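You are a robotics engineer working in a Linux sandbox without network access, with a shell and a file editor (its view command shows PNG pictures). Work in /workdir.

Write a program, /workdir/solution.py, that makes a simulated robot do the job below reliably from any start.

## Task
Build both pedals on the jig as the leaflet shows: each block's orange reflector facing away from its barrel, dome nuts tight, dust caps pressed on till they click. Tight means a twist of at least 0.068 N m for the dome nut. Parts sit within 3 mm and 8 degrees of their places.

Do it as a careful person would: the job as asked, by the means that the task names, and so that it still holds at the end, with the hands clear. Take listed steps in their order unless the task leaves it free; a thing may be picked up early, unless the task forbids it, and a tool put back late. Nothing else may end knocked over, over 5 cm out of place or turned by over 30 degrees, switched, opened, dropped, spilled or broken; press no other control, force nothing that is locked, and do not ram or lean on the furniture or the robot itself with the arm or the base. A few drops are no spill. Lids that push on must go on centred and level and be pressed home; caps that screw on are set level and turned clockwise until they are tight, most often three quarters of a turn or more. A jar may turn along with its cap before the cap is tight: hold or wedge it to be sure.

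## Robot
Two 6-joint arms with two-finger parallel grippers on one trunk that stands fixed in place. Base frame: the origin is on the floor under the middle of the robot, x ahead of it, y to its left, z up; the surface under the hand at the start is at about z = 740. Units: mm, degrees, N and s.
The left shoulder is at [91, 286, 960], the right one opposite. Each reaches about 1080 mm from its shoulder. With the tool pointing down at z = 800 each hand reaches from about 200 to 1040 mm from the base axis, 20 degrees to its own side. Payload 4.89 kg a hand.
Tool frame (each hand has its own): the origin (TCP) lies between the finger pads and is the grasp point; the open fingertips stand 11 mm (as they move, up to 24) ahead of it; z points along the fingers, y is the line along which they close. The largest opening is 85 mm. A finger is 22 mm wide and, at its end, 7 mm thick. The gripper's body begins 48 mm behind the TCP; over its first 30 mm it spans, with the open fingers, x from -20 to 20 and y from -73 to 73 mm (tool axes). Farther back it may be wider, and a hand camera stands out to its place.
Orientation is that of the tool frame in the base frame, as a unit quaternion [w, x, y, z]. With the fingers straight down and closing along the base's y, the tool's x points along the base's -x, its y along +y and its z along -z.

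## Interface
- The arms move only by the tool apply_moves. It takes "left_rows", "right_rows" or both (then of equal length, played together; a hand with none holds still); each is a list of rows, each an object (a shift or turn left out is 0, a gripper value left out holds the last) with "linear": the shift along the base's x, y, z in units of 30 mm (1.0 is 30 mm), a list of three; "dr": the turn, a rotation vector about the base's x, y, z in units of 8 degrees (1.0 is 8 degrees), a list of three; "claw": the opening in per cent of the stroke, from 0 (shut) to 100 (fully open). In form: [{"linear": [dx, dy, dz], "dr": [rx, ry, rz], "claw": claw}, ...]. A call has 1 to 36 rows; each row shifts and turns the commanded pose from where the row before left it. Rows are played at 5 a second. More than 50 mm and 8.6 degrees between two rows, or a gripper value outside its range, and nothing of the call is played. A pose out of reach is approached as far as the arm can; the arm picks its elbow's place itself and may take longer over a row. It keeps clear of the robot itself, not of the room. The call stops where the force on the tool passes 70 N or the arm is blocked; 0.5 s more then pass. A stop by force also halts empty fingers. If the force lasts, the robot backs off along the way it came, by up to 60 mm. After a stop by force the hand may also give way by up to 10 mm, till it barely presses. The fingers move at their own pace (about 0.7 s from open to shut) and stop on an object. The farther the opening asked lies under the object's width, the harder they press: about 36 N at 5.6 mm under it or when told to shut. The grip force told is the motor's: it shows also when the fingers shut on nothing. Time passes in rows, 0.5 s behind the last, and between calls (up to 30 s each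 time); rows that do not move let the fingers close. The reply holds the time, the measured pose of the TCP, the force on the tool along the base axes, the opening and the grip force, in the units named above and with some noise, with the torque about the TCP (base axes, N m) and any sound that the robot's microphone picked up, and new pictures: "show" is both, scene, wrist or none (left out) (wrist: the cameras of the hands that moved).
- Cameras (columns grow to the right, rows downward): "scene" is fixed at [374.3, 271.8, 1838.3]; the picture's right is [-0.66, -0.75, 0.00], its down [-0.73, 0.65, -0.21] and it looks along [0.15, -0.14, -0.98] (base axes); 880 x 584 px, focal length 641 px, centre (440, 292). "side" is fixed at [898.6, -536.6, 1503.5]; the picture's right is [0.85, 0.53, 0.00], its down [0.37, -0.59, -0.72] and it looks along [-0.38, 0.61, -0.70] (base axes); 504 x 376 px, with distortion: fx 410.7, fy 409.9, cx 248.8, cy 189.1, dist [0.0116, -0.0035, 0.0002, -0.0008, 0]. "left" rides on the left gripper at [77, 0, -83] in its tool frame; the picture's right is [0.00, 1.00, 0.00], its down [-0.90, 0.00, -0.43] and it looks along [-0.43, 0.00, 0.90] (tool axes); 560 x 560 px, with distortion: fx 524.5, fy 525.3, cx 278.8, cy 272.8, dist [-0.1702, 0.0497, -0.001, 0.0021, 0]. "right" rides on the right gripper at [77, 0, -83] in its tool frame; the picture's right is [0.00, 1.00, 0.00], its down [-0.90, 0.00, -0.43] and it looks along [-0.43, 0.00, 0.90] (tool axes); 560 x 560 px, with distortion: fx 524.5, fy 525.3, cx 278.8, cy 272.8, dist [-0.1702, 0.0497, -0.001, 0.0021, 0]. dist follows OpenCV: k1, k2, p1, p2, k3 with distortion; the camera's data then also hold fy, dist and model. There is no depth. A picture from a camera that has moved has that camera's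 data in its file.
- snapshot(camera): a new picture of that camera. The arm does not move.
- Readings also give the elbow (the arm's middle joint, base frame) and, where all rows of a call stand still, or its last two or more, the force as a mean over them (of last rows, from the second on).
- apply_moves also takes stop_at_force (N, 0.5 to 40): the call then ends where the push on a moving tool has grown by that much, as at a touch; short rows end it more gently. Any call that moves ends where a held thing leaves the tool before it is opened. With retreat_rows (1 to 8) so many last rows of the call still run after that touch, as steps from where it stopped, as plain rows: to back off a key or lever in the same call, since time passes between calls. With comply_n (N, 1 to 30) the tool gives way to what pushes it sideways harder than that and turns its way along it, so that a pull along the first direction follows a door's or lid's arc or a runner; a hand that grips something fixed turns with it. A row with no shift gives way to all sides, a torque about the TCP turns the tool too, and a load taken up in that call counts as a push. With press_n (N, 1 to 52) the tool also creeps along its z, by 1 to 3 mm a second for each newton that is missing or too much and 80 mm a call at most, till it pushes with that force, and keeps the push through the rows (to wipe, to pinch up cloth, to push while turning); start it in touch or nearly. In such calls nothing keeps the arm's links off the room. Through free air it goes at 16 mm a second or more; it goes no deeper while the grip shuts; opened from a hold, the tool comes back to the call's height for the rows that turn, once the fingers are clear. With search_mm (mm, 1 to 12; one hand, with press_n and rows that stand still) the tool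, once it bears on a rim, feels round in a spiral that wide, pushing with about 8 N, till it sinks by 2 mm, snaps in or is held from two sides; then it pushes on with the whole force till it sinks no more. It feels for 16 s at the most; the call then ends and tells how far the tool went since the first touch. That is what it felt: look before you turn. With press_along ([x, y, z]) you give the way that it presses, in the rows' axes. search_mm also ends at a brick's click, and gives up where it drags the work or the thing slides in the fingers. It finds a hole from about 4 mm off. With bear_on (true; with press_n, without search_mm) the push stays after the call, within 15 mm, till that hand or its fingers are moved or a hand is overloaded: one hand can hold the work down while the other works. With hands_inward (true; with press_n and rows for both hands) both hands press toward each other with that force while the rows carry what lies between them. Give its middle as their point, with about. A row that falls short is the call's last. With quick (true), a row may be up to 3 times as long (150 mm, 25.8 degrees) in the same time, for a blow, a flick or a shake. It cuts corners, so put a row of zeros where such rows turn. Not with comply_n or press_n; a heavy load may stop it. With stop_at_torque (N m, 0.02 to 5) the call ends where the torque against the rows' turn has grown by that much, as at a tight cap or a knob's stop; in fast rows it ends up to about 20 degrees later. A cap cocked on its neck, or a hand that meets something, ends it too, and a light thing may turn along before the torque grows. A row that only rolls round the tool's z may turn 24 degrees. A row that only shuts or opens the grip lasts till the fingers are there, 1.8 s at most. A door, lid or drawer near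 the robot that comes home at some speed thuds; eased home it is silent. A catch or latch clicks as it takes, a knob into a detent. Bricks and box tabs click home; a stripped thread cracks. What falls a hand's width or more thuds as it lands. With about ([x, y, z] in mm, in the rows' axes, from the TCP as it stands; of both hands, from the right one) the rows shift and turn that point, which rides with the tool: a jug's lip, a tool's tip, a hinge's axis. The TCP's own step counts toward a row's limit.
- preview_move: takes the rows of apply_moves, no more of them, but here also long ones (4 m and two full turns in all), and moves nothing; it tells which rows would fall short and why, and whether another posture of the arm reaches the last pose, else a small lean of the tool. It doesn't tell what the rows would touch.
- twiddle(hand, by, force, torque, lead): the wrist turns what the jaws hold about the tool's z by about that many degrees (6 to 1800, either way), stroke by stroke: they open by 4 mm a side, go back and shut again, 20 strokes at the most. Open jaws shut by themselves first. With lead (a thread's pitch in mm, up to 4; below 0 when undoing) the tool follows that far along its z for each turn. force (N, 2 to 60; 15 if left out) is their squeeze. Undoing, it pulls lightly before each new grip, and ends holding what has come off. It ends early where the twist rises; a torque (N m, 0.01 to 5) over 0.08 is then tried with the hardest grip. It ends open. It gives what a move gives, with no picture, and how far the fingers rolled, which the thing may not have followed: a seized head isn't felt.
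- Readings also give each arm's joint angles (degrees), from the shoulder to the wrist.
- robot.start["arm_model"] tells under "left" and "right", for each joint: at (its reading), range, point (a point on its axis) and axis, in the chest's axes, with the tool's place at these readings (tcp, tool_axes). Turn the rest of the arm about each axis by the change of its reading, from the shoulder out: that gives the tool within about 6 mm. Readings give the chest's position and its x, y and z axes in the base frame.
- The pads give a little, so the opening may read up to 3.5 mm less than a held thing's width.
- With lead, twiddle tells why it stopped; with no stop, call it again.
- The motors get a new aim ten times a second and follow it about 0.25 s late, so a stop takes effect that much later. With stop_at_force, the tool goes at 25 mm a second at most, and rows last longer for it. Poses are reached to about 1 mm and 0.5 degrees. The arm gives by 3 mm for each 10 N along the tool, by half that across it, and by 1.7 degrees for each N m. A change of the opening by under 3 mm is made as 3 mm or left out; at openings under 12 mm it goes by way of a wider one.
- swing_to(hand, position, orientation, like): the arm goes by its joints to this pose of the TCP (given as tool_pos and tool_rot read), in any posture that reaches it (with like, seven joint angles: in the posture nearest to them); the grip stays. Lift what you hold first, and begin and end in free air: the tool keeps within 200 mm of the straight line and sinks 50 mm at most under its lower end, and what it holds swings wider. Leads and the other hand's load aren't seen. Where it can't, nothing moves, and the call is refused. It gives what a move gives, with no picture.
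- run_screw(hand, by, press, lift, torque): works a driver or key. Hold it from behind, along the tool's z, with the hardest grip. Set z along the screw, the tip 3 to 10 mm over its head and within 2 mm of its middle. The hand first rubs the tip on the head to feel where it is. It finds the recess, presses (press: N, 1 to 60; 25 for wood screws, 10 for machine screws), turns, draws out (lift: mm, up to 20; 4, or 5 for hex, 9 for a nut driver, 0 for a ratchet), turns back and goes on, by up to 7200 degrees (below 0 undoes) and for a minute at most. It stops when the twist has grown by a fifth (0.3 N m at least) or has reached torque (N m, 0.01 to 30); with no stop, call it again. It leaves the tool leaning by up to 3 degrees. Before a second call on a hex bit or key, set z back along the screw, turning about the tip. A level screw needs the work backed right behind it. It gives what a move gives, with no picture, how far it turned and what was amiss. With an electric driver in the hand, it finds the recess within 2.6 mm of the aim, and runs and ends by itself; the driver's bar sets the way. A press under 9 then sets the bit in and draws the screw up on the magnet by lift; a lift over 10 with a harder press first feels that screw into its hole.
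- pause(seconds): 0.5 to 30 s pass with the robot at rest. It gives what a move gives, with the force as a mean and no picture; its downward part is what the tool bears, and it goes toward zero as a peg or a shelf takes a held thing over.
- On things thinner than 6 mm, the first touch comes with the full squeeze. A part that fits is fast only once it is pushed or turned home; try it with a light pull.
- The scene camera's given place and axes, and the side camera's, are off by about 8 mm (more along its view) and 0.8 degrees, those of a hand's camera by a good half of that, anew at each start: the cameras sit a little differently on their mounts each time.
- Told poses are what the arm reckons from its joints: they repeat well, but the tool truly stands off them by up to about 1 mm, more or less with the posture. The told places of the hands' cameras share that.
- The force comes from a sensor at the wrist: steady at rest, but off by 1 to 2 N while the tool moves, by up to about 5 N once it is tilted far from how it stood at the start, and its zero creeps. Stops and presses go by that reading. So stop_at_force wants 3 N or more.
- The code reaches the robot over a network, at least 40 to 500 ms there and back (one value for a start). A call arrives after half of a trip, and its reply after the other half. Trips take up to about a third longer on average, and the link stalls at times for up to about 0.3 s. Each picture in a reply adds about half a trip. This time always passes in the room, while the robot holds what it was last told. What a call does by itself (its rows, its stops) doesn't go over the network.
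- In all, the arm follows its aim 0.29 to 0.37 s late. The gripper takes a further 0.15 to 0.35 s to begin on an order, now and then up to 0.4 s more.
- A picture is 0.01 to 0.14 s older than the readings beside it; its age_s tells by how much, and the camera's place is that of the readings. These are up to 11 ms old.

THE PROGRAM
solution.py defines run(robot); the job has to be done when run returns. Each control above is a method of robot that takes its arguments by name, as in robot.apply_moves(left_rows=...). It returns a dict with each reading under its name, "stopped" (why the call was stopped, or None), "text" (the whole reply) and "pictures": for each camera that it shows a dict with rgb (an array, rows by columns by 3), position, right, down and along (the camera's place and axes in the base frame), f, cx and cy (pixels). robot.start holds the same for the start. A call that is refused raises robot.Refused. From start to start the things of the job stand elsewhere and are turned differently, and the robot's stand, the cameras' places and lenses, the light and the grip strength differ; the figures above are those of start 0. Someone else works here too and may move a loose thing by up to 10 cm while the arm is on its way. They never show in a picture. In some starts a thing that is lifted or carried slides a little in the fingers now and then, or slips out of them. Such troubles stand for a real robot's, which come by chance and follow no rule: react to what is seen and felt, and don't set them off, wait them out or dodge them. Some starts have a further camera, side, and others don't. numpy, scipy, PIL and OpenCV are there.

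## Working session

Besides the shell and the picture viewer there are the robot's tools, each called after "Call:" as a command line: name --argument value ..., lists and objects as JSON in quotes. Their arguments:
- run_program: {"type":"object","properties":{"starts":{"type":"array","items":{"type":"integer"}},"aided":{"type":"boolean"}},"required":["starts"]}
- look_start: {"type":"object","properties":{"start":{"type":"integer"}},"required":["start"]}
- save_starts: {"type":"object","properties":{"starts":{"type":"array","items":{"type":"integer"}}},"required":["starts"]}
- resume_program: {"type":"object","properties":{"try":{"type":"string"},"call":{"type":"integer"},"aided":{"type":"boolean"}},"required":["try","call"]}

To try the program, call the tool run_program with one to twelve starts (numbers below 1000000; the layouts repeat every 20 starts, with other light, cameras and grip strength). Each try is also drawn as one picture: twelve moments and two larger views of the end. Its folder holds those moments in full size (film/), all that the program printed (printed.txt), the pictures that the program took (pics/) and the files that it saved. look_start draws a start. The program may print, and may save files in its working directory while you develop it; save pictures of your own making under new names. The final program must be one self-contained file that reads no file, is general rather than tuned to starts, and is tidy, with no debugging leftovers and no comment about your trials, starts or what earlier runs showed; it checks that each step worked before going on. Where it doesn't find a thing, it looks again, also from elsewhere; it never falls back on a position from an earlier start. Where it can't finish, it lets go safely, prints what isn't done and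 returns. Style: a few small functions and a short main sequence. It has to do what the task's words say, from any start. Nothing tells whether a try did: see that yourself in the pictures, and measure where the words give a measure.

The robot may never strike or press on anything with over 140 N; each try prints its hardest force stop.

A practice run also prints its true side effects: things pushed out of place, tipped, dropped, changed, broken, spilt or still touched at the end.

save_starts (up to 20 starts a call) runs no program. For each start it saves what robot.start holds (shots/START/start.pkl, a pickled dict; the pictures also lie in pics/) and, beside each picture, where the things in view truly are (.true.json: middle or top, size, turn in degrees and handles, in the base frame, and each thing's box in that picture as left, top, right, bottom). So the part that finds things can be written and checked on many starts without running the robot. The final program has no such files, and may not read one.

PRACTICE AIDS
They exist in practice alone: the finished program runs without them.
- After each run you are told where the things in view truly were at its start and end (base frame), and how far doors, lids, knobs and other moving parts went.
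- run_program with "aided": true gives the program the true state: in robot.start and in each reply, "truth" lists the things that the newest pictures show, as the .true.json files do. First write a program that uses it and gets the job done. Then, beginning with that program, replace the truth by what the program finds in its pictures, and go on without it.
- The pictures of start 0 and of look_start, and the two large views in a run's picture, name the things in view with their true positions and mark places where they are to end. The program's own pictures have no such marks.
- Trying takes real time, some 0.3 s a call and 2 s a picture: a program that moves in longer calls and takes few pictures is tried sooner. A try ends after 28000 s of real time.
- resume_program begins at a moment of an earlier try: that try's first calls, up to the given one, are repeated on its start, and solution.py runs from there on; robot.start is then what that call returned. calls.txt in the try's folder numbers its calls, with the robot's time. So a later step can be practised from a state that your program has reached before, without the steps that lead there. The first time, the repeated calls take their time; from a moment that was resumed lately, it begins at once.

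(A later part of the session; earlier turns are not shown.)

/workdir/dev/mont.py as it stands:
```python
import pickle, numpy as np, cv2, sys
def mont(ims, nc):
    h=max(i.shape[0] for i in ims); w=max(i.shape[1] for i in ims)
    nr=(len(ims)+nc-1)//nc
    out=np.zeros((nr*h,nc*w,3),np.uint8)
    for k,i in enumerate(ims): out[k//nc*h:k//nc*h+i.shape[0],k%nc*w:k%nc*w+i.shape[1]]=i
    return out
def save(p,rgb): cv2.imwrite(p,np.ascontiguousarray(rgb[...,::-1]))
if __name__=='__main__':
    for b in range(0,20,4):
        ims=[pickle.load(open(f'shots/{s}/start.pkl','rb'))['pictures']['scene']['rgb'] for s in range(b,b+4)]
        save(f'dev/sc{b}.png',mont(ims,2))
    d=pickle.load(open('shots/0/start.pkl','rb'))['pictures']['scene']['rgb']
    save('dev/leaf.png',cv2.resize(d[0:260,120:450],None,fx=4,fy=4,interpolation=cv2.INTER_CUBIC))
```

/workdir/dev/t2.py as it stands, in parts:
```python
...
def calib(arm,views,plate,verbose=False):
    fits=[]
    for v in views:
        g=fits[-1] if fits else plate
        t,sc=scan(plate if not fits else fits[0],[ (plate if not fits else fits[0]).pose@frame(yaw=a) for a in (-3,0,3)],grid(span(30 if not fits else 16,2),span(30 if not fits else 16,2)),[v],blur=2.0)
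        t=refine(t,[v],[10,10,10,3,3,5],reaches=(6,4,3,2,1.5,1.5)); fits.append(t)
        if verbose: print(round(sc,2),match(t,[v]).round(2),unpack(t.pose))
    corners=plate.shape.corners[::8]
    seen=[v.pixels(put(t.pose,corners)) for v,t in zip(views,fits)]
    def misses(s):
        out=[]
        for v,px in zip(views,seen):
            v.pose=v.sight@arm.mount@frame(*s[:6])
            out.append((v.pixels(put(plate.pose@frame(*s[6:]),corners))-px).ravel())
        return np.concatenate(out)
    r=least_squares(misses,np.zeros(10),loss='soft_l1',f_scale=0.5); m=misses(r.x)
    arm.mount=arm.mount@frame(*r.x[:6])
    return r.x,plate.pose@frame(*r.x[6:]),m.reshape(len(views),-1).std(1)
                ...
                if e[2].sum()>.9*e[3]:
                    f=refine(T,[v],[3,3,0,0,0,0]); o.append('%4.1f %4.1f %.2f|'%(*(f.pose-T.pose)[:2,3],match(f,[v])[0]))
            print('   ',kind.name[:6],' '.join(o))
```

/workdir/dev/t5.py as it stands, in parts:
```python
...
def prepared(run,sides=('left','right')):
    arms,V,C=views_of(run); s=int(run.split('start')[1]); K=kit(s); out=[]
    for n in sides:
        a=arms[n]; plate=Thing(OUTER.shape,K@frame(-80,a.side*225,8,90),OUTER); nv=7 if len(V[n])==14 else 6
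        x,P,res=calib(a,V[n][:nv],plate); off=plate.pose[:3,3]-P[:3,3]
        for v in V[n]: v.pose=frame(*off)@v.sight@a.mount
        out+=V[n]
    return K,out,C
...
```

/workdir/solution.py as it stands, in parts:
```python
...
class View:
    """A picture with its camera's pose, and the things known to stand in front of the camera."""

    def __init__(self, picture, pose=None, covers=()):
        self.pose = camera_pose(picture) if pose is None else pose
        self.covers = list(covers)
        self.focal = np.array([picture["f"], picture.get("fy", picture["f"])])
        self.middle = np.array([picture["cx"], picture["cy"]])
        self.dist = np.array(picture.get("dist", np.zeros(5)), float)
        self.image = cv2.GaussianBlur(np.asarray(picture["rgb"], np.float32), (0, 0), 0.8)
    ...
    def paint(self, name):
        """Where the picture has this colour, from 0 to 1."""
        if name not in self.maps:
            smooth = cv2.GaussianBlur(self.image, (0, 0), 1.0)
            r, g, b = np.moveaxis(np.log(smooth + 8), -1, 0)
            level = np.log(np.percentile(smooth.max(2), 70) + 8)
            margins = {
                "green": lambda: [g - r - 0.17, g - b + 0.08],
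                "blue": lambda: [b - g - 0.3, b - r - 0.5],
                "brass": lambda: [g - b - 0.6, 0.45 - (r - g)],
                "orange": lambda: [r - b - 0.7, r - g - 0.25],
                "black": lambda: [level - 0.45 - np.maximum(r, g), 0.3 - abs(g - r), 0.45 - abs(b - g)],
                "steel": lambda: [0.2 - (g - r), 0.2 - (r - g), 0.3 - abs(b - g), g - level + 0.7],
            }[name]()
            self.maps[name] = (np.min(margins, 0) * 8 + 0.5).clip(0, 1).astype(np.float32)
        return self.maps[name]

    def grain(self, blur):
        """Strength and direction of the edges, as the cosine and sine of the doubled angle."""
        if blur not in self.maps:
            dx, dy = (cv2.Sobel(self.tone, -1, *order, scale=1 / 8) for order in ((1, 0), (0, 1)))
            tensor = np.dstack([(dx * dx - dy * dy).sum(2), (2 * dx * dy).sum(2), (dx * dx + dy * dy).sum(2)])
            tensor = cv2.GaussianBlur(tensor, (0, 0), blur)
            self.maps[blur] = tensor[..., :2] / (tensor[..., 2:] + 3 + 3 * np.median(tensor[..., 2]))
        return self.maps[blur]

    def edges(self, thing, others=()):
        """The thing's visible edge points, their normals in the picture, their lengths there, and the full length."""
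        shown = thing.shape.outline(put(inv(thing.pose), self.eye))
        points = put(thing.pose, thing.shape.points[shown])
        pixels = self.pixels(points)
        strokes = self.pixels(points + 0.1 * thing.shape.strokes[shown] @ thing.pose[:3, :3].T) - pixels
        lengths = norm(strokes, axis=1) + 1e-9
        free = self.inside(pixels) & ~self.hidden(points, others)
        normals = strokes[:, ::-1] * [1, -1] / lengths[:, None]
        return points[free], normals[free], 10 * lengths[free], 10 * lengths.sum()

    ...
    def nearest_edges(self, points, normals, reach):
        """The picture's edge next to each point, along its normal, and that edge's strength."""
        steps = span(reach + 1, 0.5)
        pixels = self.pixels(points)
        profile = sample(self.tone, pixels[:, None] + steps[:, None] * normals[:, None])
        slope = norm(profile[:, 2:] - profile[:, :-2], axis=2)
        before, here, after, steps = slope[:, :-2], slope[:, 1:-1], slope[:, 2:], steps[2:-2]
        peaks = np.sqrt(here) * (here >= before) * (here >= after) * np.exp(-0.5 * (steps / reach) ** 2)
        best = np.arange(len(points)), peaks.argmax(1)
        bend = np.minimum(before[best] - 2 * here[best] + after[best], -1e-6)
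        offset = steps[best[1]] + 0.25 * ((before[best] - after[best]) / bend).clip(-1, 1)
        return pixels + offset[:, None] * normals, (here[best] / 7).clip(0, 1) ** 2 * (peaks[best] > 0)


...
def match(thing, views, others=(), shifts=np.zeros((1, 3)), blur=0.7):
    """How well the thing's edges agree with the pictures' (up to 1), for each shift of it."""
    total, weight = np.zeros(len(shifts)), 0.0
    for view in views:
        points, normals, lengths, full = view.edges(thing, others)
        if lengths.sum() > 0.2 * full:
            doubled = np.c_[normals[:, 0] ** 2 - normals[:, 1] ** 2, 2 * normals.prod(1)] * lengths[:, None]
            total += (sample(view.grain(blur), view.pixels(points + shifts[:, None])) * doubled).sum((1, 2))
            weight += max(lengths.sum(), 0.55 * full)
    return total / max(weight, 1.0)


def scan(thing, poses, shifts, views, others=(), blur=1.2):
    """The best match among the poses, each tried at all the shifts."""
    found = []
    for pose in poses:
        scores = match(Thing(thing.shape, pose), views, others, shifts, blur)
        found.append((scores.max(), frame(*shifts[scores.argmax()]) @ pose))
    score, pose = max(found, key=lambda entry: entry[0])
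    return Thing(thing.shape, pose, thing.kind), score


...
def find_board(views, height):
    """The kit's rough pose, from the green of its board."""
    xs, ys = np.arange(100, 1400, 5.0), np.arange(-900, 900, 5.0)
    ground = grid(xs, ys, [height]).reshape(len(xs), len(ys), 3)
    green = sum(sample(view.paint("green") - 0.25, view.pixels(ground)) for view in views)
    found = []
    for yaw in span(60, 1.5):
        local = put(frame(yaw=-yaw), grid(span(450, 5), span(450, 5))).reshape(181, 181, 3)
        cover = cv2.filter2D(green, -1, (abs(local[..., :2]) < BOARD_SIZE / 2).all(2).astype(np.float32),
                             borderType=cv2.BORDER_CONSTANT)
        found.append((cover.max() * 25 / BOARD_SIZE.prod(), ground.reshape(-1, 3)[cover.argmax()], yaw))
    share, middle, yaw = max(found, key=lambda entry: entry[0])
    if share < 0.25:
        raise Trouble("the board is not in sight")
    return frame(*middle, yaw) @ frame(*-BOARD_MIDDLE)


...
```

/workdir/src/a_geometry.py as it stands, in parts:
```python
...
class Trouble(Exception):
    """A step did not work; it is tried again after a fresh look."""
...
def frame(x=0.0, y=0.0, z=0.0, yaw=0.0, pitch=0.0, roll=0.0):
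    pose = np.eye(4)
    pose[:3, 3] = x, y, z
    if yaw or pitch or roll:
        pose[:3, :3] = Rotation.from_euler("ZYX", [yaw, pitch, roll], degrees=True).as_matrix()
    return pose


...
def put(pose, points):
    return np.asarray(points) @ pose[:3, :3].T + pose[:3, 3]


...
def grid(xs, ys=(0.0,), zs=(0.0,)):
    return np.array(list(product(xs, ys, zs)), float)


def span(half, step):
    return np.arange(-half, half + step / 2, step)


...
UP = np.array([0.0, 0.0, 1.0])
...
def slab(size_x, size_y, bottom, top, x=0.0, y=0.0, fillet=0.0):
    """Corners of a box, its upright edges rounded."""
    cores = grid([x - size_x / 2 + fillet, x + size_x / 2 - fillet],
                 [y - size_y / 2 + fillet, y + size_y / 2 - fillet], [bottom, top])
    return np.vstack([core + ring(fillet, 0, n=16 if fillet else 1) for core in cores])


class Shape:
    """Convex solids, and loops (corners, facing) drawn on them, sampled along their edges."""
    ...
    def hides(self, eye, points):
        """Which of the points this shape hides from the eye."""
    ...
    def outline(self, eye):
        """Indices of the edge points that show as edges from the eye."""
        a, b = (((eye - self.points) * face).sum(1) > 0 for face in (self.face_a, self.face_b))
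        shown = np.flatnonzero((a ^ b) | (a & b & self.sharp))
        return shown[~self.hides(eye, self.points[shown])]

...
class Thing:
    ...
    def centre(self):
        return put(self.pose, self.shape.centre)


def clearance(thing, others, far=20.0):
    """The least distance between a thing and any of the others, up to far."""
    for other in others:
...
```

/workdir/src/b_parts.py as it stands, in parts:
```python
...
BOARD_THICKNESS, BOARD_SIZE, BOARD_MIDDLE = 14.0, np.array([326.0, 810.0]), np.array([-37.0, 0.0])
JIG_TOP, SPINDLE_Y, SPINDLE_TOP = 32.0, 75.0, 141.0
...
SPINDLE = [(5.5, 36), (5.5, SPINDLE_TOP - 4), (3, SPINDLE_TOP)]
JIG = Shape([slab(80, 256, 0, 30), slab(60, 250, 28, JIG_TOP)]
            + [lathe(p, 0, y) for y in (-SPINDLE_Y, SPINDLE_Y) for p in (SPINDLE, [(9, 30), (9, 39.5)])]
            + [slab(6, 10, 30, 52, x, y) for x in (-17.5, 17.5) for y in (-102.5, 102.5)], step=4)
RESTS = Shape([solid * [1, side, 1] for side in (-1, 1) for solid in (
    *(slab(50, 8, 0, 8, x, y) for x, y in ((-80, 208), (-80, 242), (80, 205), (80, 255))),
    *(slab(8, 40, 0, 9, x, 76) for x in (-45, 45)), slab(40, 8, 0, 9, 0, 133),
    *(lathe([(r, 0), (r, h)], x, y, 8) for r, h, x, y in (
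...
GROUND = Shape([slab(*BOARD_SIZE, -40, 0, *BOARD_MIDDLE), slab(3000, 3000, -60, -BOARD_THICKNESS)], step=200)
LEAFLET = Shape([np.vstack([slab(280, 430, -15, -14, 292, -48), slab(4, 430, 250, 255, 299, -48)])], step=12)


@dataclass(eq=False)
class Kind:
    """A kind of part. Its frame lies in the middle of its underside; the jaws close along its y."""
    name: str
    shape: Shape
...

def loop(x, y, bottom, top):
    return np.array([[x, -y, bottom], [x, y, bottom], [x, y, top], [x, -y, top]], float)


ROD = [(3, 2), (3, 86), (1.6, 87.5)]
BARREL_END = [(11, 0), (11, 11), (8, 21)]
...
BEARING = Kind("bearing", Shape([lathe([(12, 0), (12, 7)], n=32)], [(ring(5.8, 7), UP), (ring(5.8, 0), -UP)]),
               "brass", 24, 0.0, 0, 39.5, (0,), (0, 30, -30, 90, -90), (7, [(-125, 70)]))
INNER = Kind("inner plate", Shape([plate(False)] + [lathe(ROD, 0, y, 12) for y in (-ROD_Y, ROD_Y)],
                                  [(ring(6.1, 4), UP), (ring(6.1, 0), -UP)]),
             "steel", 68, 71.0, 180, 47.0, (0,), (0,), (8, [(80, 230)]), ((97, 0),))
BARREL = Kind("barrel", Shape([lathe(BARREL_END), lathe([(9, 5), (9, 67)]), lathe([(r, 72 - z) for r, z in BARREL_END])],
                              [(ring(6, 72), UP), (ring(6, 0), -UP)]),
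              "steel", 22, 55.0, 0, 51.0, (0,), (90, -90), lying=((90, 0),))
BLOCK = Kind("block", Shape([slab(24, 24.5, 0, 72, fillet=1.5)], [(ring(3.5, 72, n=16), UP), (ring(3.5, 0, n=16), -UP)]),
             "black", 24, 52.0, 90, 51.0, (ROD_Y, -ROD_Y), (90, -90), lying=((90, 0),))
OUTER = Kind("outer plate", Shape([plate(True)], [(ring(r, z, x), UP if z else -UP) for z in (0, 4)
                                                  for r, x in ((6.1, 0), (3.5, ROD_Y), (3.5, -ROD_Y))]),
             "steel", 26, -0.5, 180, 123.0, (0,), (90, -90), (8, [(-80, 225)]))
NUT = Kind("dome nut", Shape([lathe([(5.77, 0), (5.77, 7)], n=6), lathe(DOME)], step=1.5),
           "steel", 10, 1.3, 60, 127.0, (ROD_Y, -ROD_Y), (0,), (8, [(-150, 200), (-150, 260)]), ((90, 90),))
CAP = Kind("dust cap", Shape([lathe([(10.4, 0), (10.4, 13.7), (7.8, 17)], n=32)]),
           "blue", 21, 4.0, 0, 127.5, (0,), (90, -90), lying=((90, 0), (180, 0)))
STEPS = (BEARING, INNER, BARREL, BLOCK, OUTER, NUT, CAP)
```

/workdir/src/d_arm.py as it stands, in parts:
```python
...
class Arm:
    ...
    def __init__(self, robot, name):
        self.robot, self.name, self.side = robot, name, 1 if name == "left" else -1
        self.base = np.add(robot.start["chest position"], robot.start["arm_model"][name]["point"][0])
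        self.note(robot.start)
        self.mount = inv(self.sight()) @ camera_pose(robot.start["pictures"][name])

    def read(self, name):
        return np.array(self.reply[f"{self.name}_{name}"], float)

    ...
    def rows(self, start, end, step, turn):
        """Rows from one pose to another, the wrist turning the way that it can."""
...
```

View /workdir/dev/a.png

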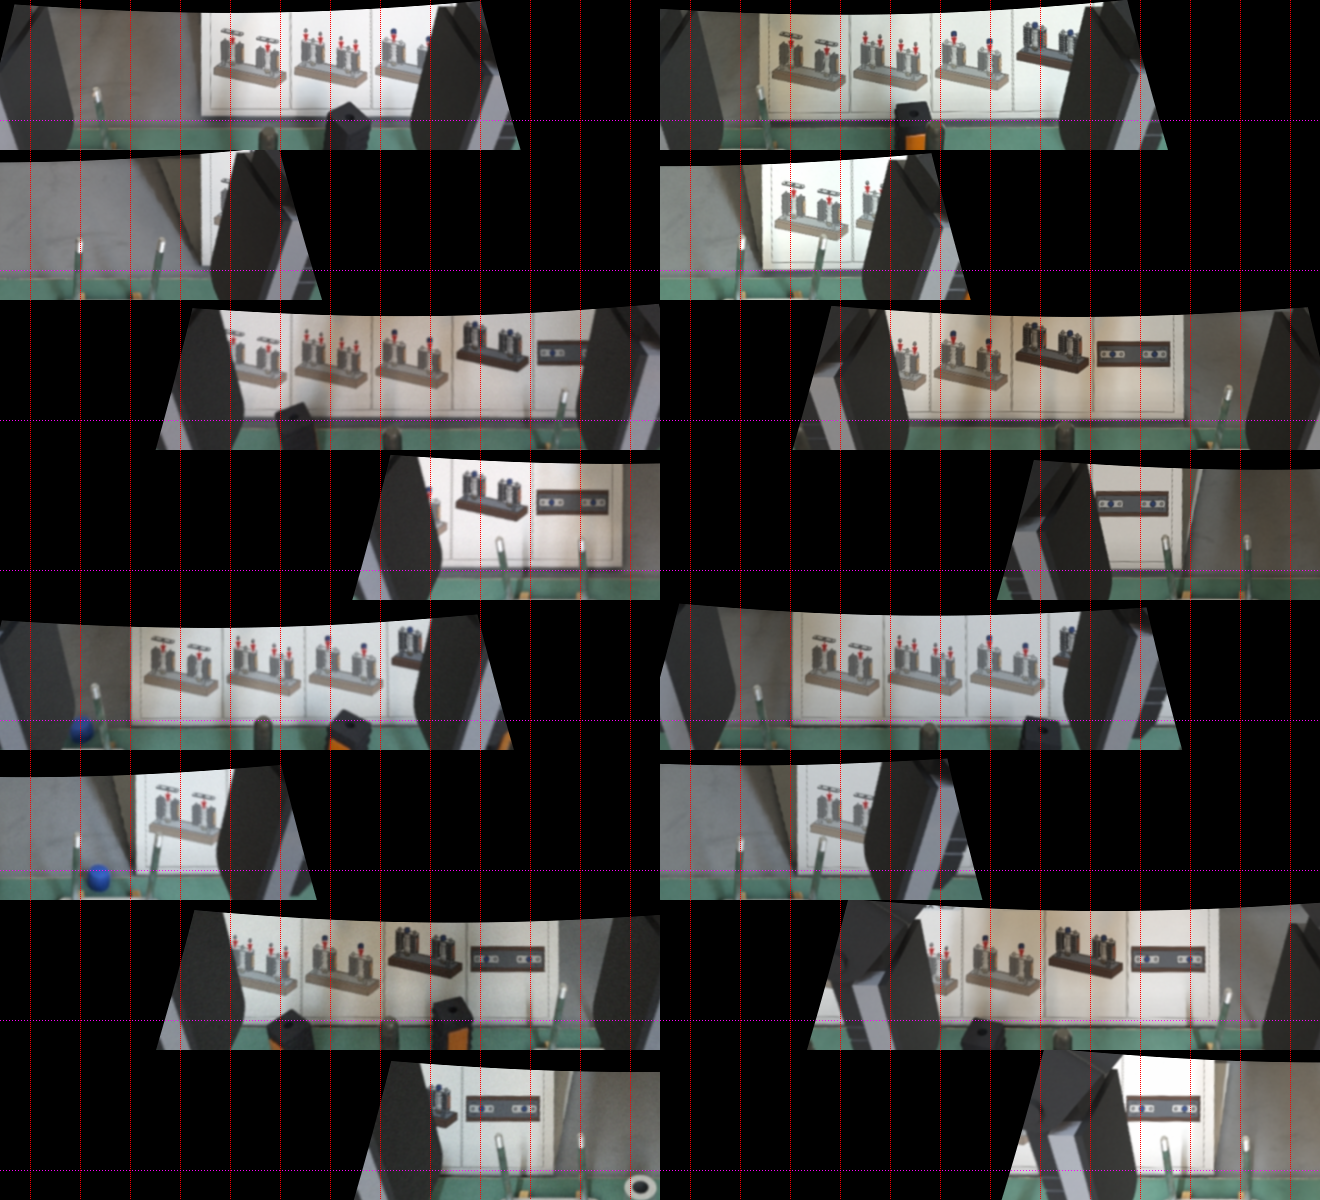

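```bash
cd /workdir && python - <<'EOF'
p='src/b_parts.py'; s=open(p).read()
s=s.replace("slab(80, 256, 0, 30), slab(60, 250, 28, JIG_TOP)","slab(89.5, 259, 0, 27.5), slab(60.4, 250, 27, JIG_TOP)")
s=s.replace("[slab(6, 10, 30, 52, x, y) for x in (-17.5, 17.5) for y in (-102.5, 102.5)]","[slab(7, 10.5, 30, 52.5, x, y) for x in (-17.7, 17.7) for y in (-102.8, 102.8)]")
s=s.replace("*(slab(8, 40, 0, 9, x, 76) for x in (-45, 45)), slab(40, 8, 0, 9, 0, 133),","*(slab(9.5, 39, 0, 8, x, 78) for x in (-51.3, 51.3)), slab(39, 7, 0, 8, 0, 137),")
s=s.replace("LEAFLET = Shape([np.vstack([slab(280, 430, -15, -14, 292, -48), slab(4, 430, 250, 255, 299, -48)])], step=12)",
"LEAFLET = Shape([np.vstack([slab(150, 421, -15, -14, 220), slab(4, 421, 243, 244, 290)])], step=8)")
s=s.replace('''def loop(x, y, bottom, top):
    return np.array([[x, -y, bottom], [x, y, bottom], [x, y, top], [x, -y, top]], float)


''','')
open(p,'w').write(s)
EOF
cat > src/c_vision.py <<'EOF'
# ---------------------------------------------------------------- seeing

class View:
    """A picture with its camera's pose, and the things known to stand in front of the camera."""

    def __init__(self, picture, pose=None, covers=()):
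        self.pose = camera_pose(picture) if pose is None else pose
        self.covers = list(covers)
        self.focal = np.array([picture["f"], picture.get("fy", picture["f"])])
        self.middle = np.array([picture["cx"], picture["cy"]])
        self.dist = np.array(picture.get("dist", np.zeros(5)), float)
        self.image = cv2.GaussianBlur(np.asarray(picture["rgb"], np.float32), (0, 0), 0.8)
        self.size = np.array(self.image.shape[1::-1])
        self.tone = 12 * np.sqrt(self.image + 10)  # lifts the faint edges on dark rubber
        self.maps = {}

    @property
    def eye(self):
        return self.pose[:3, 3]

    def pixels(self, points):
        q = put(inv(self.pose), points)
        x, y = np.moveaxis(q[..., :2] / q[..., 2:].clip(1e-3), -1, 0)
        k1, k2, p1, p2, k3 = self.dist
        r = (x * x + y * y).clip(0, 1.2)
        scale = 1 + r * (k1 + r * (k2 + r * k3))
        return np.stack([x * scale + 2 * p1 * x * y + p2 * (r + 2 * x * x),
                         y * scale + 2 * p2 * x * y + p1 * (r + 2 * y * y)], -1) * self.focal + self.middle

    def inside(self, pixels):
        return ((pixels > 2) & (pixels < self.size - 3)).all(-1)

    def shows(self, points, others=()):
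        """Which of the points are in the picture, with nothing in front of them."""
        shown = self.inside(self.pixels(points))
        for cover in [*self.covers, *others]:
            if shown.any():
                back = inv(cover.pose)
                shown[shown] = ~cover.shape.hides(put(back, self.eye), put(back, points[shown]))
        return shown

    def paint(self, name):
        """Where the picture has this colour, from 0 to 1."""
        if name not in self.maps:
            smooth = cv2.GaussianBlur(self.image, (0, 0), 1.0)
            r, g, b = np.moveaxis(np.log(smooth + 8), -1, 0)
            level = np.log(np.percentile(smooth.max(2), 70) + 8)
            margins = {
                "green": lambda: [g - r - 0.17, g - b + 0.08],
                "blue": lambda: [b - g - 0.3, b - r - 0.5],
                "brass": lambda: [g - b - 0.45, 0.45 - (r - g)],
                "orange": lambda: [r - b - 0.7, r - g - 0.25],
                "black": lambda: [level - 0.3 - np.maximum(r, g), 0.2 - abs(g - r), 0.45 - abs(b - g)],
                "steel": lambda: [0.3 - (g - r), 0.35 - (r - b), 0.3 - (b - g), g - level + 0.7],
            }[name]()
            self.maps[name] = (np.min(margins, 0) * 8 + 0.5).clip(0, 1).astype(np.float32)
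        return self.maps[name]

    def grain(self, blur):
        if blur not in self.maps:
            self.maps[blur] = grain_of(self.tone, blur)
        return self.maps[blur]

    def edges(self, thing, others=()):
        """The thing's visible edge points, their normals in the picture, their lengths there, and the full length."""
        shown = thing.shape.outline(put(inv(thing.pose), self.eye))
        points = put(thing.pose, thing.shape.points[shown])
        strokes = self.pixels(points + 0.1 * thing.shape.strokes[shown] @ thing.pose[:3, :3].T) - self.pixels(points)
        lengths = norm(strokes, axis=1) + 1e-9
        free = self.shows(points, others)
        normals = strokes[:, ::-1] * [1, -1] / lengths[:, None]
        return points[free], normals[free], 10 * lengths[free], 10 * lengths.sum()

    def nearest_edges(self, points, normals, reach):
        """The picture's edge next to each point, along its normal, and that edge's strength."""
        steps = span(reach + 1, 0.5)
        pixels = self.pixels(points)
        profile = sample(self.tone, pixels[:, None] + steps[:, None] * normals[:, None])
        slope = norm(profile[:, 2:] - profile[:, :-2], axis=2)
        before, here, after, steps = slope[:, :-2], slope[:, 1:-1], slope[:, 2:], steps[2:-2]
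        peaks = np.sqrt(here) * (here >= before) * (here >= after) * np.exp(-0.5 * (steps / reach) ** 2)
        best = np.arange(len(points)), peaks.argmax(1)
        bend = np.minimum(before[best] - 2 * here[best] + after[best], -1e-6)
        offset = steps[best[1]] + 0.25 * ((before[best] - after[best]) / bend).clip(-1, 1)
        return pixels + offset[:, None] * normals, (here[best] / 7).clip(0, 1) ** 2 * (peaks[best] > 0)


def camera_pose(picture):
    pose = frame(*picture["position"])
    pose[:3, :3] = Rotation.from_matrix(np.array([picture[k] for k in ("right", "down", "along")]).T).as_matrix()
    return pose


def sample(image, pixels):
    pixels = np.ascontiguousarray(pixels, np.float32)
    return cv2.remap(image, pixels if pixels.ndim == 3 else pixels[None], None, cv2.INTER_LINEAR,
                     borderMode=cv2.BORDER_REPLICATE)


def grain_of(image, blur):
    """Strength and direction of the edges, as the cosine and sine of the doubled angle."""
    dx, dy = (cv2.Sobel(image, -1, *order, scale=1 / 8) for order in ((1, 0), (0, 1)))
    xx, yy, xy = (cv2.GaussianBlur(cv2.transform(a * b, np.ones((1, 3))), (0, 0), blur)
                  for a, b in ((dx, dx), (dy, dy), (dx, dy)))
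    return np.dstack([xx - yy, 2 * xy]) / (xx + yy + 3 + 3 * np.median((xx + yy)[::4, ::4]))[..., None]


def doubled(normals):
    return np.c_[normals[:, 0] ** 2 - normals[:, 1] ** 2, 2 * normals[:, 0] * normals[:, 1]]


def match(thing, views, others=(), shifts=np.zeros((1, 3)), blur=0.7):
    """How well the thing's edges agree with the pictures' (up to 1), for each shift of it."""
    total, weight = np.zeros(len(shifts)), 0.0
    for view in views:
        points, normals, lengths, full = view.edges(thing, others)
        if lengths.sum() > 0.2 * full:
            grain = sample(view.grain(blur), view.pixels(points + shifts[:, None]))
            total += (grain * doubled(normals) * lengths[:, None]).sum((1, 2))
            weight += max(lengths.sum(), 0.55 * full)
    return total / max(weight, 1.0)


def painted(points, paints, views, others=()):
    """The share of these colours at the points, and how many of them were seen."""
    seen = [np.max([sample(view.paint(name), view.pixels(points))[0] for name in paints], 0)[view.shows(points, others)]
            for view in views]
    seen = np.concatenate(seen)
    return seen.sum() / max(len(seen), 1), len(seen)


def scan(thing, poses, shifts, views, others=(), blur=1.2):
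    """The best match among the poses, each tried at all the shifts."""
    found = []
    for pose in poses:
        scores = match(Thing(thing.shape, pose), views, others, shifts, blur)
        found.append((scores.max(), frame(*shifts[scores.argmax()]) @ pose))
    return Thing(thing.shape, max(found, key=lambda entry: entry[0])[1], thing.kind)


def refine(things, views, slack, others=(), axes=np.eye(4), reaches=(4, 3, 2, 1.5)):
    """Moves the things as one, to fit the edges. slack: how freely they shift along and turn about the axes."""
    pivot = frame(*things[0].centre)
    pivot[:3, :3] = axes[:3, :3]
    slack, state = np.array(slack, float), np.zeros(6)

    def motion(amounts):
        x, y, z, roll, pitch, yaw = amounts * slack
        return pivot @ frame(x, y, z, yaw, pitch, roll) @ inv(pivot)

    def misses(amounts):
        moved = motion(amounts)
        return np.concatenate([((view.pixels(put(moved, points)) - found) * normals).sum(1)
                               for view, points, normals, found, _ in pairs])

    for reach in reaches:
        group, pairs = [thing.moved(motion(state)) for thing in things], []
        for view, thing in product(views, group):
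            points, normals, lengths, _ = view.edges(thing, [*others, *(t for t in group if t is not thing)])
            if len(points):
                found, strength = view.nearest_edges(points, normals, reach)
                pairs.append((view, put(inv(motion(state)), points), normals, found, strength * lengths / 8))
        if not pairs:
            break
        miss, step = misses(state), np.zeros(6)
        slopes = np.array([(misses(state + 0.01 * e) - miss) / 0.01 for e in np.eye(6)]).T
        for _ in range(4):
            weights = np.concatenate([pair[4] for pair in pairs]) / (1 + (3 * (miss + slopes @ step) / reach) ** 2)
            step = -np.linalg.solve(slopes.T @ (slopes * weights[:, None]) + np.eye(6), slopes.T @ (weights * miss) + state)
        state += step
    return [thing.moved(motion(state)) for thing in things]


def find_board(views, height):
    """The kit's rough pose, from the green of its board."""
    xs, ys = np.arange(100, 1400, 5.0), np.arange(-900, 900, 5.0)
    ground = grid(xs, ys, [height]).reshape(len(xs), len(ys), 3)
    green = sum(sample(view.paint("green") - 0.25, view.pixels(ground)) * view.inside(view.pixels(ground)) for view in views)
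    found = []
    for yaw in span(60, 1.5):
        local = put(frame(yaw=-yaw), grid(span(450, 5), span(450, 5))).reshape(181, 181, 3)
        cover = cv2.filter2D(green, -1, (abs(local[..., :2]) < BOARD_SIZE / 2).all(2).astype(np.float32),
                             borderType=cv2.BORDER_CONSTANT)
        found.append((cover.max() * 25 / BOARD_SIZE.prod(), ground.reshape(-1, 3)[cover.argmax()], yaw))
    share, middle, yaw = max(found, key=lambda entry: entry[0])
    if share < 0.25:
        raise Trouble("the board is not in sight")
    return frame(*middle, yaw) @ frame(*-BOARD_MIDDLE)


def resting(kind, attitude):
    """The part in this attitude on the plane z = 0, its middle over the origin."""
    pose = frame(0, 0, 0, 0, *attitude)
    return frame(*-put(pose, kind.shape.centre)[:2], -put(pose, kind.shape.corners)[:, 2].min()) @ pose


def support(points):
    """The height of the table, the board or the jig under these points of the kit's frame."""
    on_board = (abs(points[..., :2] - BOARD_MIDDLE) < BOARD_SIZE / 2).all(-1)
    return np.where((abs(points[..., :2]) < [40, 128]).all(-1), JIG_TOP, np.where(on_board, 0.0, -BOARD_THICKNESS))


def likely_places(kind, attitude, views, kit, cell=1.25):
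    """Poses at which the part's outline from above shows in the views, projected to that outline's height."""
    pose = resting(kind, attitude)
    shown = kind.shape.outline(put(inv(pose), 1e4 * UP))
    points, strokes = put(pose, kind.shape.points[shown]), kind.shape.strokes[shown] @ pose[:3, :3].T
    ground = grid(np.arange(-350, 400, cell), span(650, cell)).reshape(-1, len(span(650, cell)), 3)
    yaws = np.arange(0, 360 if attitude[0] % 180 else kind.period or 1, 7.5)
    found = []
    for level in (-BOARD_THICKNESS, 0.0, JIG_TOP):
        plane = put(kit, ground + UP * (level + np.percentile(points[:, 2], 70)))
        grain, weight = np.zeros((*plane.shape[:2], 2), np.float32), np.full(plane.shape[:2], 0.3, np.float32)
        for view in views:
            pixels = cv2.resize(view.pixels(plane[::1, ::1]).astype(np.float32), plane.shape[1::-1])
            nearness = view.inside(pixels) * (300 / norm(plane - view.eye, axis=2)) ** 2
            grain += grain_of(sample(view.tone, pixels), 0.8) * nearness[..., None]
            weight += nearness
        grain /= weight[..., None]
        scores = []
        for yaw in yaws:
            turn, kernel = frame(yaw=yaw), np.zeros((91, 91, 2), np.float32)
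            lengths, cells = norm(strokes, axis=1)[:, None], (put(turn, points) / cell + 45.5).astype(int)
            np.add.at(kernel, (cells[:, 0], cells[:, 1]), doubled(put(turn, strokes) * [1, -1, 0] / lengths) * lengths)
            scores.append(sum(cv2.filter2D(grain[..., k], -1, kernel[..., k]) for k in (0, 1)) / lengths.sum())
        best = np.max(scores, 0) * cv2.dilate(np.uint8(support(ground) == level), np.ones((13, 13), np.uint8))
        for i, j in np.argwhere((best == cv2.dilate(best, np.ones((15, 15), np.uint8))) & (best > 0.15)):
            yaw = yaws[np.argmax([score[i, j] for score in scores])]
            found.append((best[i, j], kit @ frame(*ground[i, j, :2], level, yaw) @ pose))
    return sorted(found, key=lambda entry: -entry[0])
EOF
python - <<'EOF'
p='/workdir/src/a_geometry.py'; s=open(p).read()
s=s.replace('''        return put(self.pose, self.shape.centre)
''','''        return put(self.pose, self.shape.centre)

    def moved(self, motion):
        return Thing(self.shape, motion @ self.pose, self.kind)
''')
open(p,'w').write(s)
p='/workdir/dev/t2.py'; s=open(p).read()
s=s.replace("t,sc=scan(","t=scan(").replace("t=refine(t,[v],[10,10,10,3,3,5],reaches=(6,4,3,2,1.5,1.5));","t,=refine([t],[v],[10,10,10,3,3,5],reaches=(6,4,3,2,1.5,1.5));").replace("f=refine(T,","f,=refine([T],")
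open(p,'w').write(s)
EOF
cd dev && cat >> lib.py <<'EOF'
NAMES={'ball bearing':BEARING,'inner plate with tie rods':INNER,'pedal barrel':BARREL,'rubber block':BLOCK,'outer plate':OUTER,'dome nut':NUT,'dust cap':CAP}
def all_truth(C):
    out=[]
    for _,_,r in C:
        for t in r.get('truth') or []:
            if not any(t['name']==u['name'] and norm(np.subtract(t['centre'],u['centre']))<5 for u in out): out.append(t)
    return out
EOF
cat > t6.py <<'EOF'
from t5 import *
run=sys.argv[1]; K,W,C=prepared(run); TR=all_truth(C); print(len(TR),[t['name'] for t in TR if t['name'] not in NAMES])
n=len(W)//2; S=W[8:14]+W[-6:]
for kind in STEPS:
    for att in ((0,0),)+kind.lying:
        t=time.time(); L=likely_places(kind,att,S,K); o=[]
        for sc,p in L[:9]:
            c=put(p,kind.shape.centre); d,u=min(((norm(c-u['centre']),u) for u in TR),key=lambda e:e[0])
            o.append('%.2f %s'%(sc,('%s%s%.0f'%('*' if NAMES.get(u['name']) is kind else '',u['name'][:7],d) if d<25 else str(put(inv(K),c).round().astype(int)).replace(' ',','))))
        print(kind.name,att,len(L),round(time.time()-t,1),' | '.join(o))
EOF
python t6.py 008_start6
```

```text
16 []
bearing (0, 0) 126 3.3 0.57 *ball be7 | 0.55 *ball be7 | 0.53 dust ca6 | 0.47 [,82,230,,,4] | 0.46 [,-80,-258,,,,4] | 0.45 [,,82,-229,,,,4] | 0.44 [,,71,-302,,,,4] | 0.44 outer p7 | 0.44 outer p7
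inner plate (0, 0) 15 5.7 0.18 [-50,,,1,,44] | 0.17 [-49,,39,,44] | 0.17 [-49,,85,,44] | 0.16 [-49,-84,,44] | 0.16 [-186,,278,,,44] | 0.16 [-188,,349,,,44] | 0.16 [-186,-284,,,44] | 0.16 [-186,,290,,,44] | 0.16 [-186,-269,,,44]Traceback (most recent call last):
  File "/workdir/dev/t6.py", line 6, in <module>
    t=time.time(); L=likely_places(kind,att,S,K); o=[]
                     ~~~~~~~~~~~~~^^^^^^^^^^^^^^
  File "core", line 467, in likely_places
IndexError: index 91 is out of bounds for axis 0 with size 91
```

```bash
cd /workdir && python - <<'EOF'
p='src/c_vision.py'; s=open(p).read()
s=s[:s.index('def support(points)')]+'''def plan_grain(views, plane, fineness):
    """The views' edges, laid on a level grid of points and averaged, on a finer grid."""
    def fine(values):
        return cv2.resize(values.astype(np.float32), None, fx=fineness, fy=fineness)

    grain, weight = 0.0, 0.3
    for view in views:
        pixels = view.pixels(plane)
        nearness = fine(view.inside(pixels) * (300 / norm(plane - view.eye, axis=2)) ** 2)[..., None]
        grain, weight = grain + grain_of(sample(view.tone, fine(pixels)), 0.8) * nearness, weight + nearness
    return grain / weight


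def likely_places(kind, attitude, views, kit, cell=1.25):
    """The poses, best first, at which the part's outline from above shows on the table, the board or the jig."""
    pose = resting(kind, attitude)
    shown = kind.shape.outline(put(inv(pose), 1e5 * UP))
    points, strokes = put(pose, kind.shape.points[shown]), kind.shape.strokes[shown] @ pose[:3, :3].T
    points, strokes = (rows[norm(strokes[:, :2], axis=1) > 2 * abs(strokes[:, 2])] for rows in (points, strokes))
    lengths, reach = norm(strokes, axis=1)[:, None], int(norm(points[:, :2], axis=1).max() / cell) + 2
    found = []
    for level, middle, size in SUPPORTS:
        plane = grid(*(m + span(s / 2 + 15, 4 * cell) for m, s in zip(middle, size)), [level + np.median(points[:, 2])])
        grain = plan_grain(views, put(kit, plane).reshape(len(set(plane[:, 0])), -1, 3), 4)
        best = yaws = np.zeros(grain.shape[:2], np.float32)
        for yaw in np.arange(0, 360 if attitude[0] % 180 else kind.period or 1, 7.5):
            turn, kernel = frame(yaw=yaw), np.zeros((2 * reach + 1, 2 * reach + 1, 2), np.float32)
            cells = (put(turn, points) / cell + reach + 0.5).astype(int)
            np.add.at(kernel, (cells[:, 0], cells[:, 1]), doubled(put(turn, strokes) * [1, -1, 0] / lengths) * lengths)
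            score = sum(cv2.filter2D(grain[..., k], -1, kernel[..., k]) for k in (0, 1)) / lengths.sum()
            best, yaws = np.maximum(best, score), np.where(score > best, yaw, yaws)
        for i, j in np.argwhere((best == cv2.dilate(best, np.ones((15, 15), np.uint8))) & (best > 0.15)):
            x, y = plane[0, :2] + cell * np.array([i - 1.5, j - 1.5])
            if support(x, y, 0) == level or support(x, y, 5) == level:
                found.append((best[i, j], kit @ frame(x, y, level, yaws[i, j]) @ pose))
    return sorted(found, key=lambda entry: -entry[0])
'''
open(p,'w').write(s)
p='src/b_parts.py'; s=open(p).read()
s=s.replace('''

@dataclass(eq=False)
class Kind:''','''SUPPORTS = (JIG_TOP, (0, 0), (70, 255)), (0.0, BOARD_MIDDLE, BOARD_SIZE), (-BOARD_THICKNESS, (30, 0), (760, 1300))


def support(x, y, margin=0.0):
    """The height of the jig, the board or the table at this spot."""
    return next((level for level, middle, size in SUPPORTS
                 if (abs(np.subtract((x, y), middle)) < np.divide(size, 2) + margin).all()), -BOARD_THICKNESS)


@dataclass(eq=False)
class Kind:''')
open(p,'w').write(s)
p='dev/t6.py'; s=open(p).read()
s=s.replace(".replace(' ',',')","")
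open(p,'w').write(s)
EOF
cd dev; python t6.py 008_start6; python t6.py 008_start17
```

```text
16 []
bearing (0, 0) 100 0.6 0.56 *ball be7 | 0.55 *ball be7 | 0.52 dust ca6 | 0.46 [ 82 229   4] | 0.45 [ -79 -258    4] | 0.44 [  82 -229    4] | 0.43 [  72 -303    4] | 0.43 outer p7 | 0.42 outer p7
inner plate (0, 0) 372 2.0 0.61 [ -79 -227   44] | 0.60 [-79 226  44] | 0.51 *inner p10 | 0.50 *inner p10 | 0.43 [  4 461  30] | 0.34 [ 28 212  44] | 0.32 [-79 196  44] | 0.32 [112 211  44] | 0.32 [112 227  44]
inner plate (97, 0) 351 4.3 0.48 rubber 10 | 0.45 [-43 453  -6] | 0.44 rubber 15 | 0.40 [ 66 443  -6] | 0.39 [-157  378    8] | 0.39 [ 174 -227   -6] | 0.38 [-157 -379    8] | 0.38 [ 93 -14   8] | 0.38 [  83 -379    8]
barrel (0, 0) 119 0.6 0.87 *pedal b1 | 0.74 *pedal b1 | 0.54 [-137  -71   36] | 0.50 rubber 1 | 0.50 [-137   76   36] | 0.43 rubber 1 | 0.40 [-48 592  22] | 0.36 [-136   44   36] | 0.32 [-136  -41   36]
barrel (90, 0) 474 4.1 0.51 rubber 3 | 0.50 [  58 -224   11] | 0.50 [  58 -237   11] | 0.49 [141 178  -3] | 0.49 [-37 -96  11] | 0.49 outer p2 | 0.48 outer p2 | 0.47 [ 142 -159   -3] | 0.47 [ 141 -143   -3]
block (0, 0) 159 1.4 0.70 *rubber 1 | 0.62 *rubber 0 | 0.52 pedal b1 | 0.44 pedal b1 | 0.38 [-136  -71   36] | 0.34 [-136   76   36] | 0.28 [ -1 617  22] | 0.27 [ 172 -168   22] | 0.27 [-23 621  22]
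block (90, 0) 425 4.0 0.62 *rubber 2 | 0.47 [ 74 243  12] | 0.46 [-41 -93  12] | 0.46 [-41  92  12] | 0.43 [ 74 223  12] | 0.42 [-41   3  12] | 0.42 [  74 -222   12] | 0.41 [-41  41  12] | 0.41 outer p8
outer plate (0, 0) 313 2.0 0.59 *outer p8 | 0.58 *outer p8 | 0.47 [ 84 229   2] | 0.46 [  84 -227    2] | 0.39 rubber 10 | 0.31 [ 28 212   2] | 0.31 [-79 196   2] | 0.29 [112 211   2] | 0.29 [112 227   2]
dome nut (0, 0) 128 1.2 0.59 outer p4 | 0.59 outer p4 | 0.57 [ 82 231   6] | 0.55 [  82 -229    6] | 0.55 [-59 241   6] | 0.53 [ -59 -241    6] | 0.52 [ -59 -209    6] | 0.50 [ -79 -194    6] | 0.50 [-59 208   6]
dome nut (90, 90) 594 3.8 0.69 [ -13 -136    6] | 0.67 [  14 -136    6] | 0.65 [-52  64   6] | 0.65 [-52 -91   6] | 0.65 outer p20 | 0.64 [-52 -66   6] | 0.63 [-52  89   6] | 0.62 outer p20 | 0.61 [  59 -204    6]
dust cap (0, 0) 126 0.6 0.74 ball be2 | 0.73 ball be2 | 0.70 *dust ca2 | 0.57 [  72 -303    8] | 0.55 [ -81 -259    8] | 0.51 [-79 189   8] | 0.50 [ 81 231   8] | 0.49 [  81 -229    8] | 0.47 [ -81 -189    8]
dust cap (90, 0) 622 3.8 0.67 [ -81 -258   10] | 0.64 [ 79 229  10] | 0.64 [-81 191  10] | 0.62 ball be2 | 0.61 outer p2 | 0.61 [  79 -229   10] | 0.61 [ -79 -191   10] | 0.60 outer p3 | 0.60 ball be1
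dust cap (180, 0) 123 0.7 0.73 ball be2 | 0.73 ball be2 | 0.71 *dust ca1 | 0.59 [  71 -302    8] | 0.49 [ 78 232   8] | 0.48 [  78 -231    8] | 0.46 [ -81 -259    8] | 0.44 outer p2 | 0.42 outer p2
20 ['pedal work board', 'pedal jig']
bearing (0, 0) 98 0.6 0.57 *ball be7 | 0.56 *ball be7 | 0.56 dust ca6 | 0.47 [  82 -229    4] | 0.44 [ -79 -258    4] | 0.44 [ 82 229   4] | 0.43 outer p7 | 0.43 outer p7 | 0.41 [-79 193   4]
inner plate (0, 0) 353 1.9 0.61 [ -79 -226   44] | 0.57 [-79 226  44] | 0.51 *inner p10 | 0.50 *inner p10 | 0.37 [  41 -304   44] | 0.33 [ 27 211  44] | 0.33 [ 47 501  30] | 0.32 [-47  58  44] | 0.32 [ 113 -218   44]
inner plate (97, 0) 325 4.3 0.42 [  83 -381    8] | 0.41 [ 84 381   8] | 0.41 [177 173  -6] | 0.40 [174 229  -6] | 0.40 [-157 -379    8] | 0.38 [  96 -369    8] | 0.37 [ 164 -186   -6] | 0.37 [164 159  -6] | 0.36 [ 176 -197   -6]
barrel (0, 0) 133 0.6 0.90 *pedal b1 | 0.89 *pedal b0 | 0.59 [-136   73   36] | 0.57 [-136  -72   36] | 0.49 rubber 0 | 0.48 rubber 1 | 0.44 rubber 0 | 0.39 [-44 589  22] | 0.38 rubber 0
barrel (90, 0) 440 4.3 0.49 [  58 -236   11] | 0.49 outer p1 | 0.49 [-37 -96  11] | 0.48 outer p2 | 0.46 [-54  63  11] | 0.45 [-53 -63  11] | 0.44 [-47  93  11] | 0.44 [ 78 239  11] | 0.43 [ 53 663  -3]
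block (0, 0) 166 1.3 0.68 *rubber 0 | 0.67 *rubber 1 | 0.63 *rubber 0 | 0.57 *rubber 0 | 0.56 pedal b0 | 0.55 pedal b1 | 0.40 [-134   73   36] | 0.37 [-134  -72   36] | 0.32 [ 164 -202   22]
block (90, 0) 428 4.2 0.48 [ 74 242  12] | 0.46 [-41 -93  12] | 0.44 [  74 -241   12] | 0.44 [-39  92  12] | 0.44 [  74 -222   12] | 0.43 pedal w13 | 0.40 [-39 -39  12] | 0.40 [-41  39  12] | 0.40 [-39 -69  12]
outer plate (0, 0) 293 2.0 0.59 *outer p8 | 0.55 *outer p8 | 0.46 [  84 -228    2] | 0.46 [ 84 229   2] | 0.34 [  41 -304    2] | 0.30 [ 28 211   2] | 0.29 [ 47 501 -12] | 0.29 [-47  58   2] | 0.29 [ -79 -258    2]
dome nut (0, 0) 130 1.1 0.61 outer p4 | 0.59 outer p4 | 0.58 [  82 -229    6] | 0.58 [ 82 229   6] | 0.54 [-59 208   6] | 0.54 [ -79 -194    6] | 0.53 [ -59 -241    6] | 0.53 [ -59 -209    6] | 0.53 [ -79 -257    6]
dome nut (90, 90) 575 3.6 0.69 [ -14 -137    6] | 0.68 [-52 -91   6] | 0.67 [  13 -137    6] | 0.66 [-52 -66   6] | 0.65 [-52  64   6] | 0.64 outer p20 | 0.64 [-52  89   6] | 0.64 [ 58 254   6] | 0.63 [ -62 -252    6]
dust cap (0, 0) 131 0.6 0.73 *dust ca1 | 0.67 ball be2 | 0.65 ball be2 | 0.54 [  79 -231    8] | 0.53 [-81 189   8] | 0.52 [ -81 -259    8] | 0.49 *dust ca1 | 0.48 outer p2 | 0.47 [ 78 228   8]
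dust cap (90, 0) 613 3.7 0.67 [-81 191  10] | 0.66 [  79 -229   10] | 0.65 [ -81 -259   10] | 0.64 [ 79 228  10] | 0.62 *dust ca3 | 0.61 outer p2 | 0.61 outer p2 | 0.60 [ -81 -191   10] | 0.60 [-81 259  10]
dust cap (180, 0) 128 0.6 0.73 *dust ca1 | 0.65 ball be2 | 0.64 ball be2 | 0.53 [  78 -232    8] | 0.48 [ 78 229   8] | 0.47 *dust ca5 | 0.45 outer p2 | 0.44 outer p2 | 0.43 [ -82 -259    8]
```

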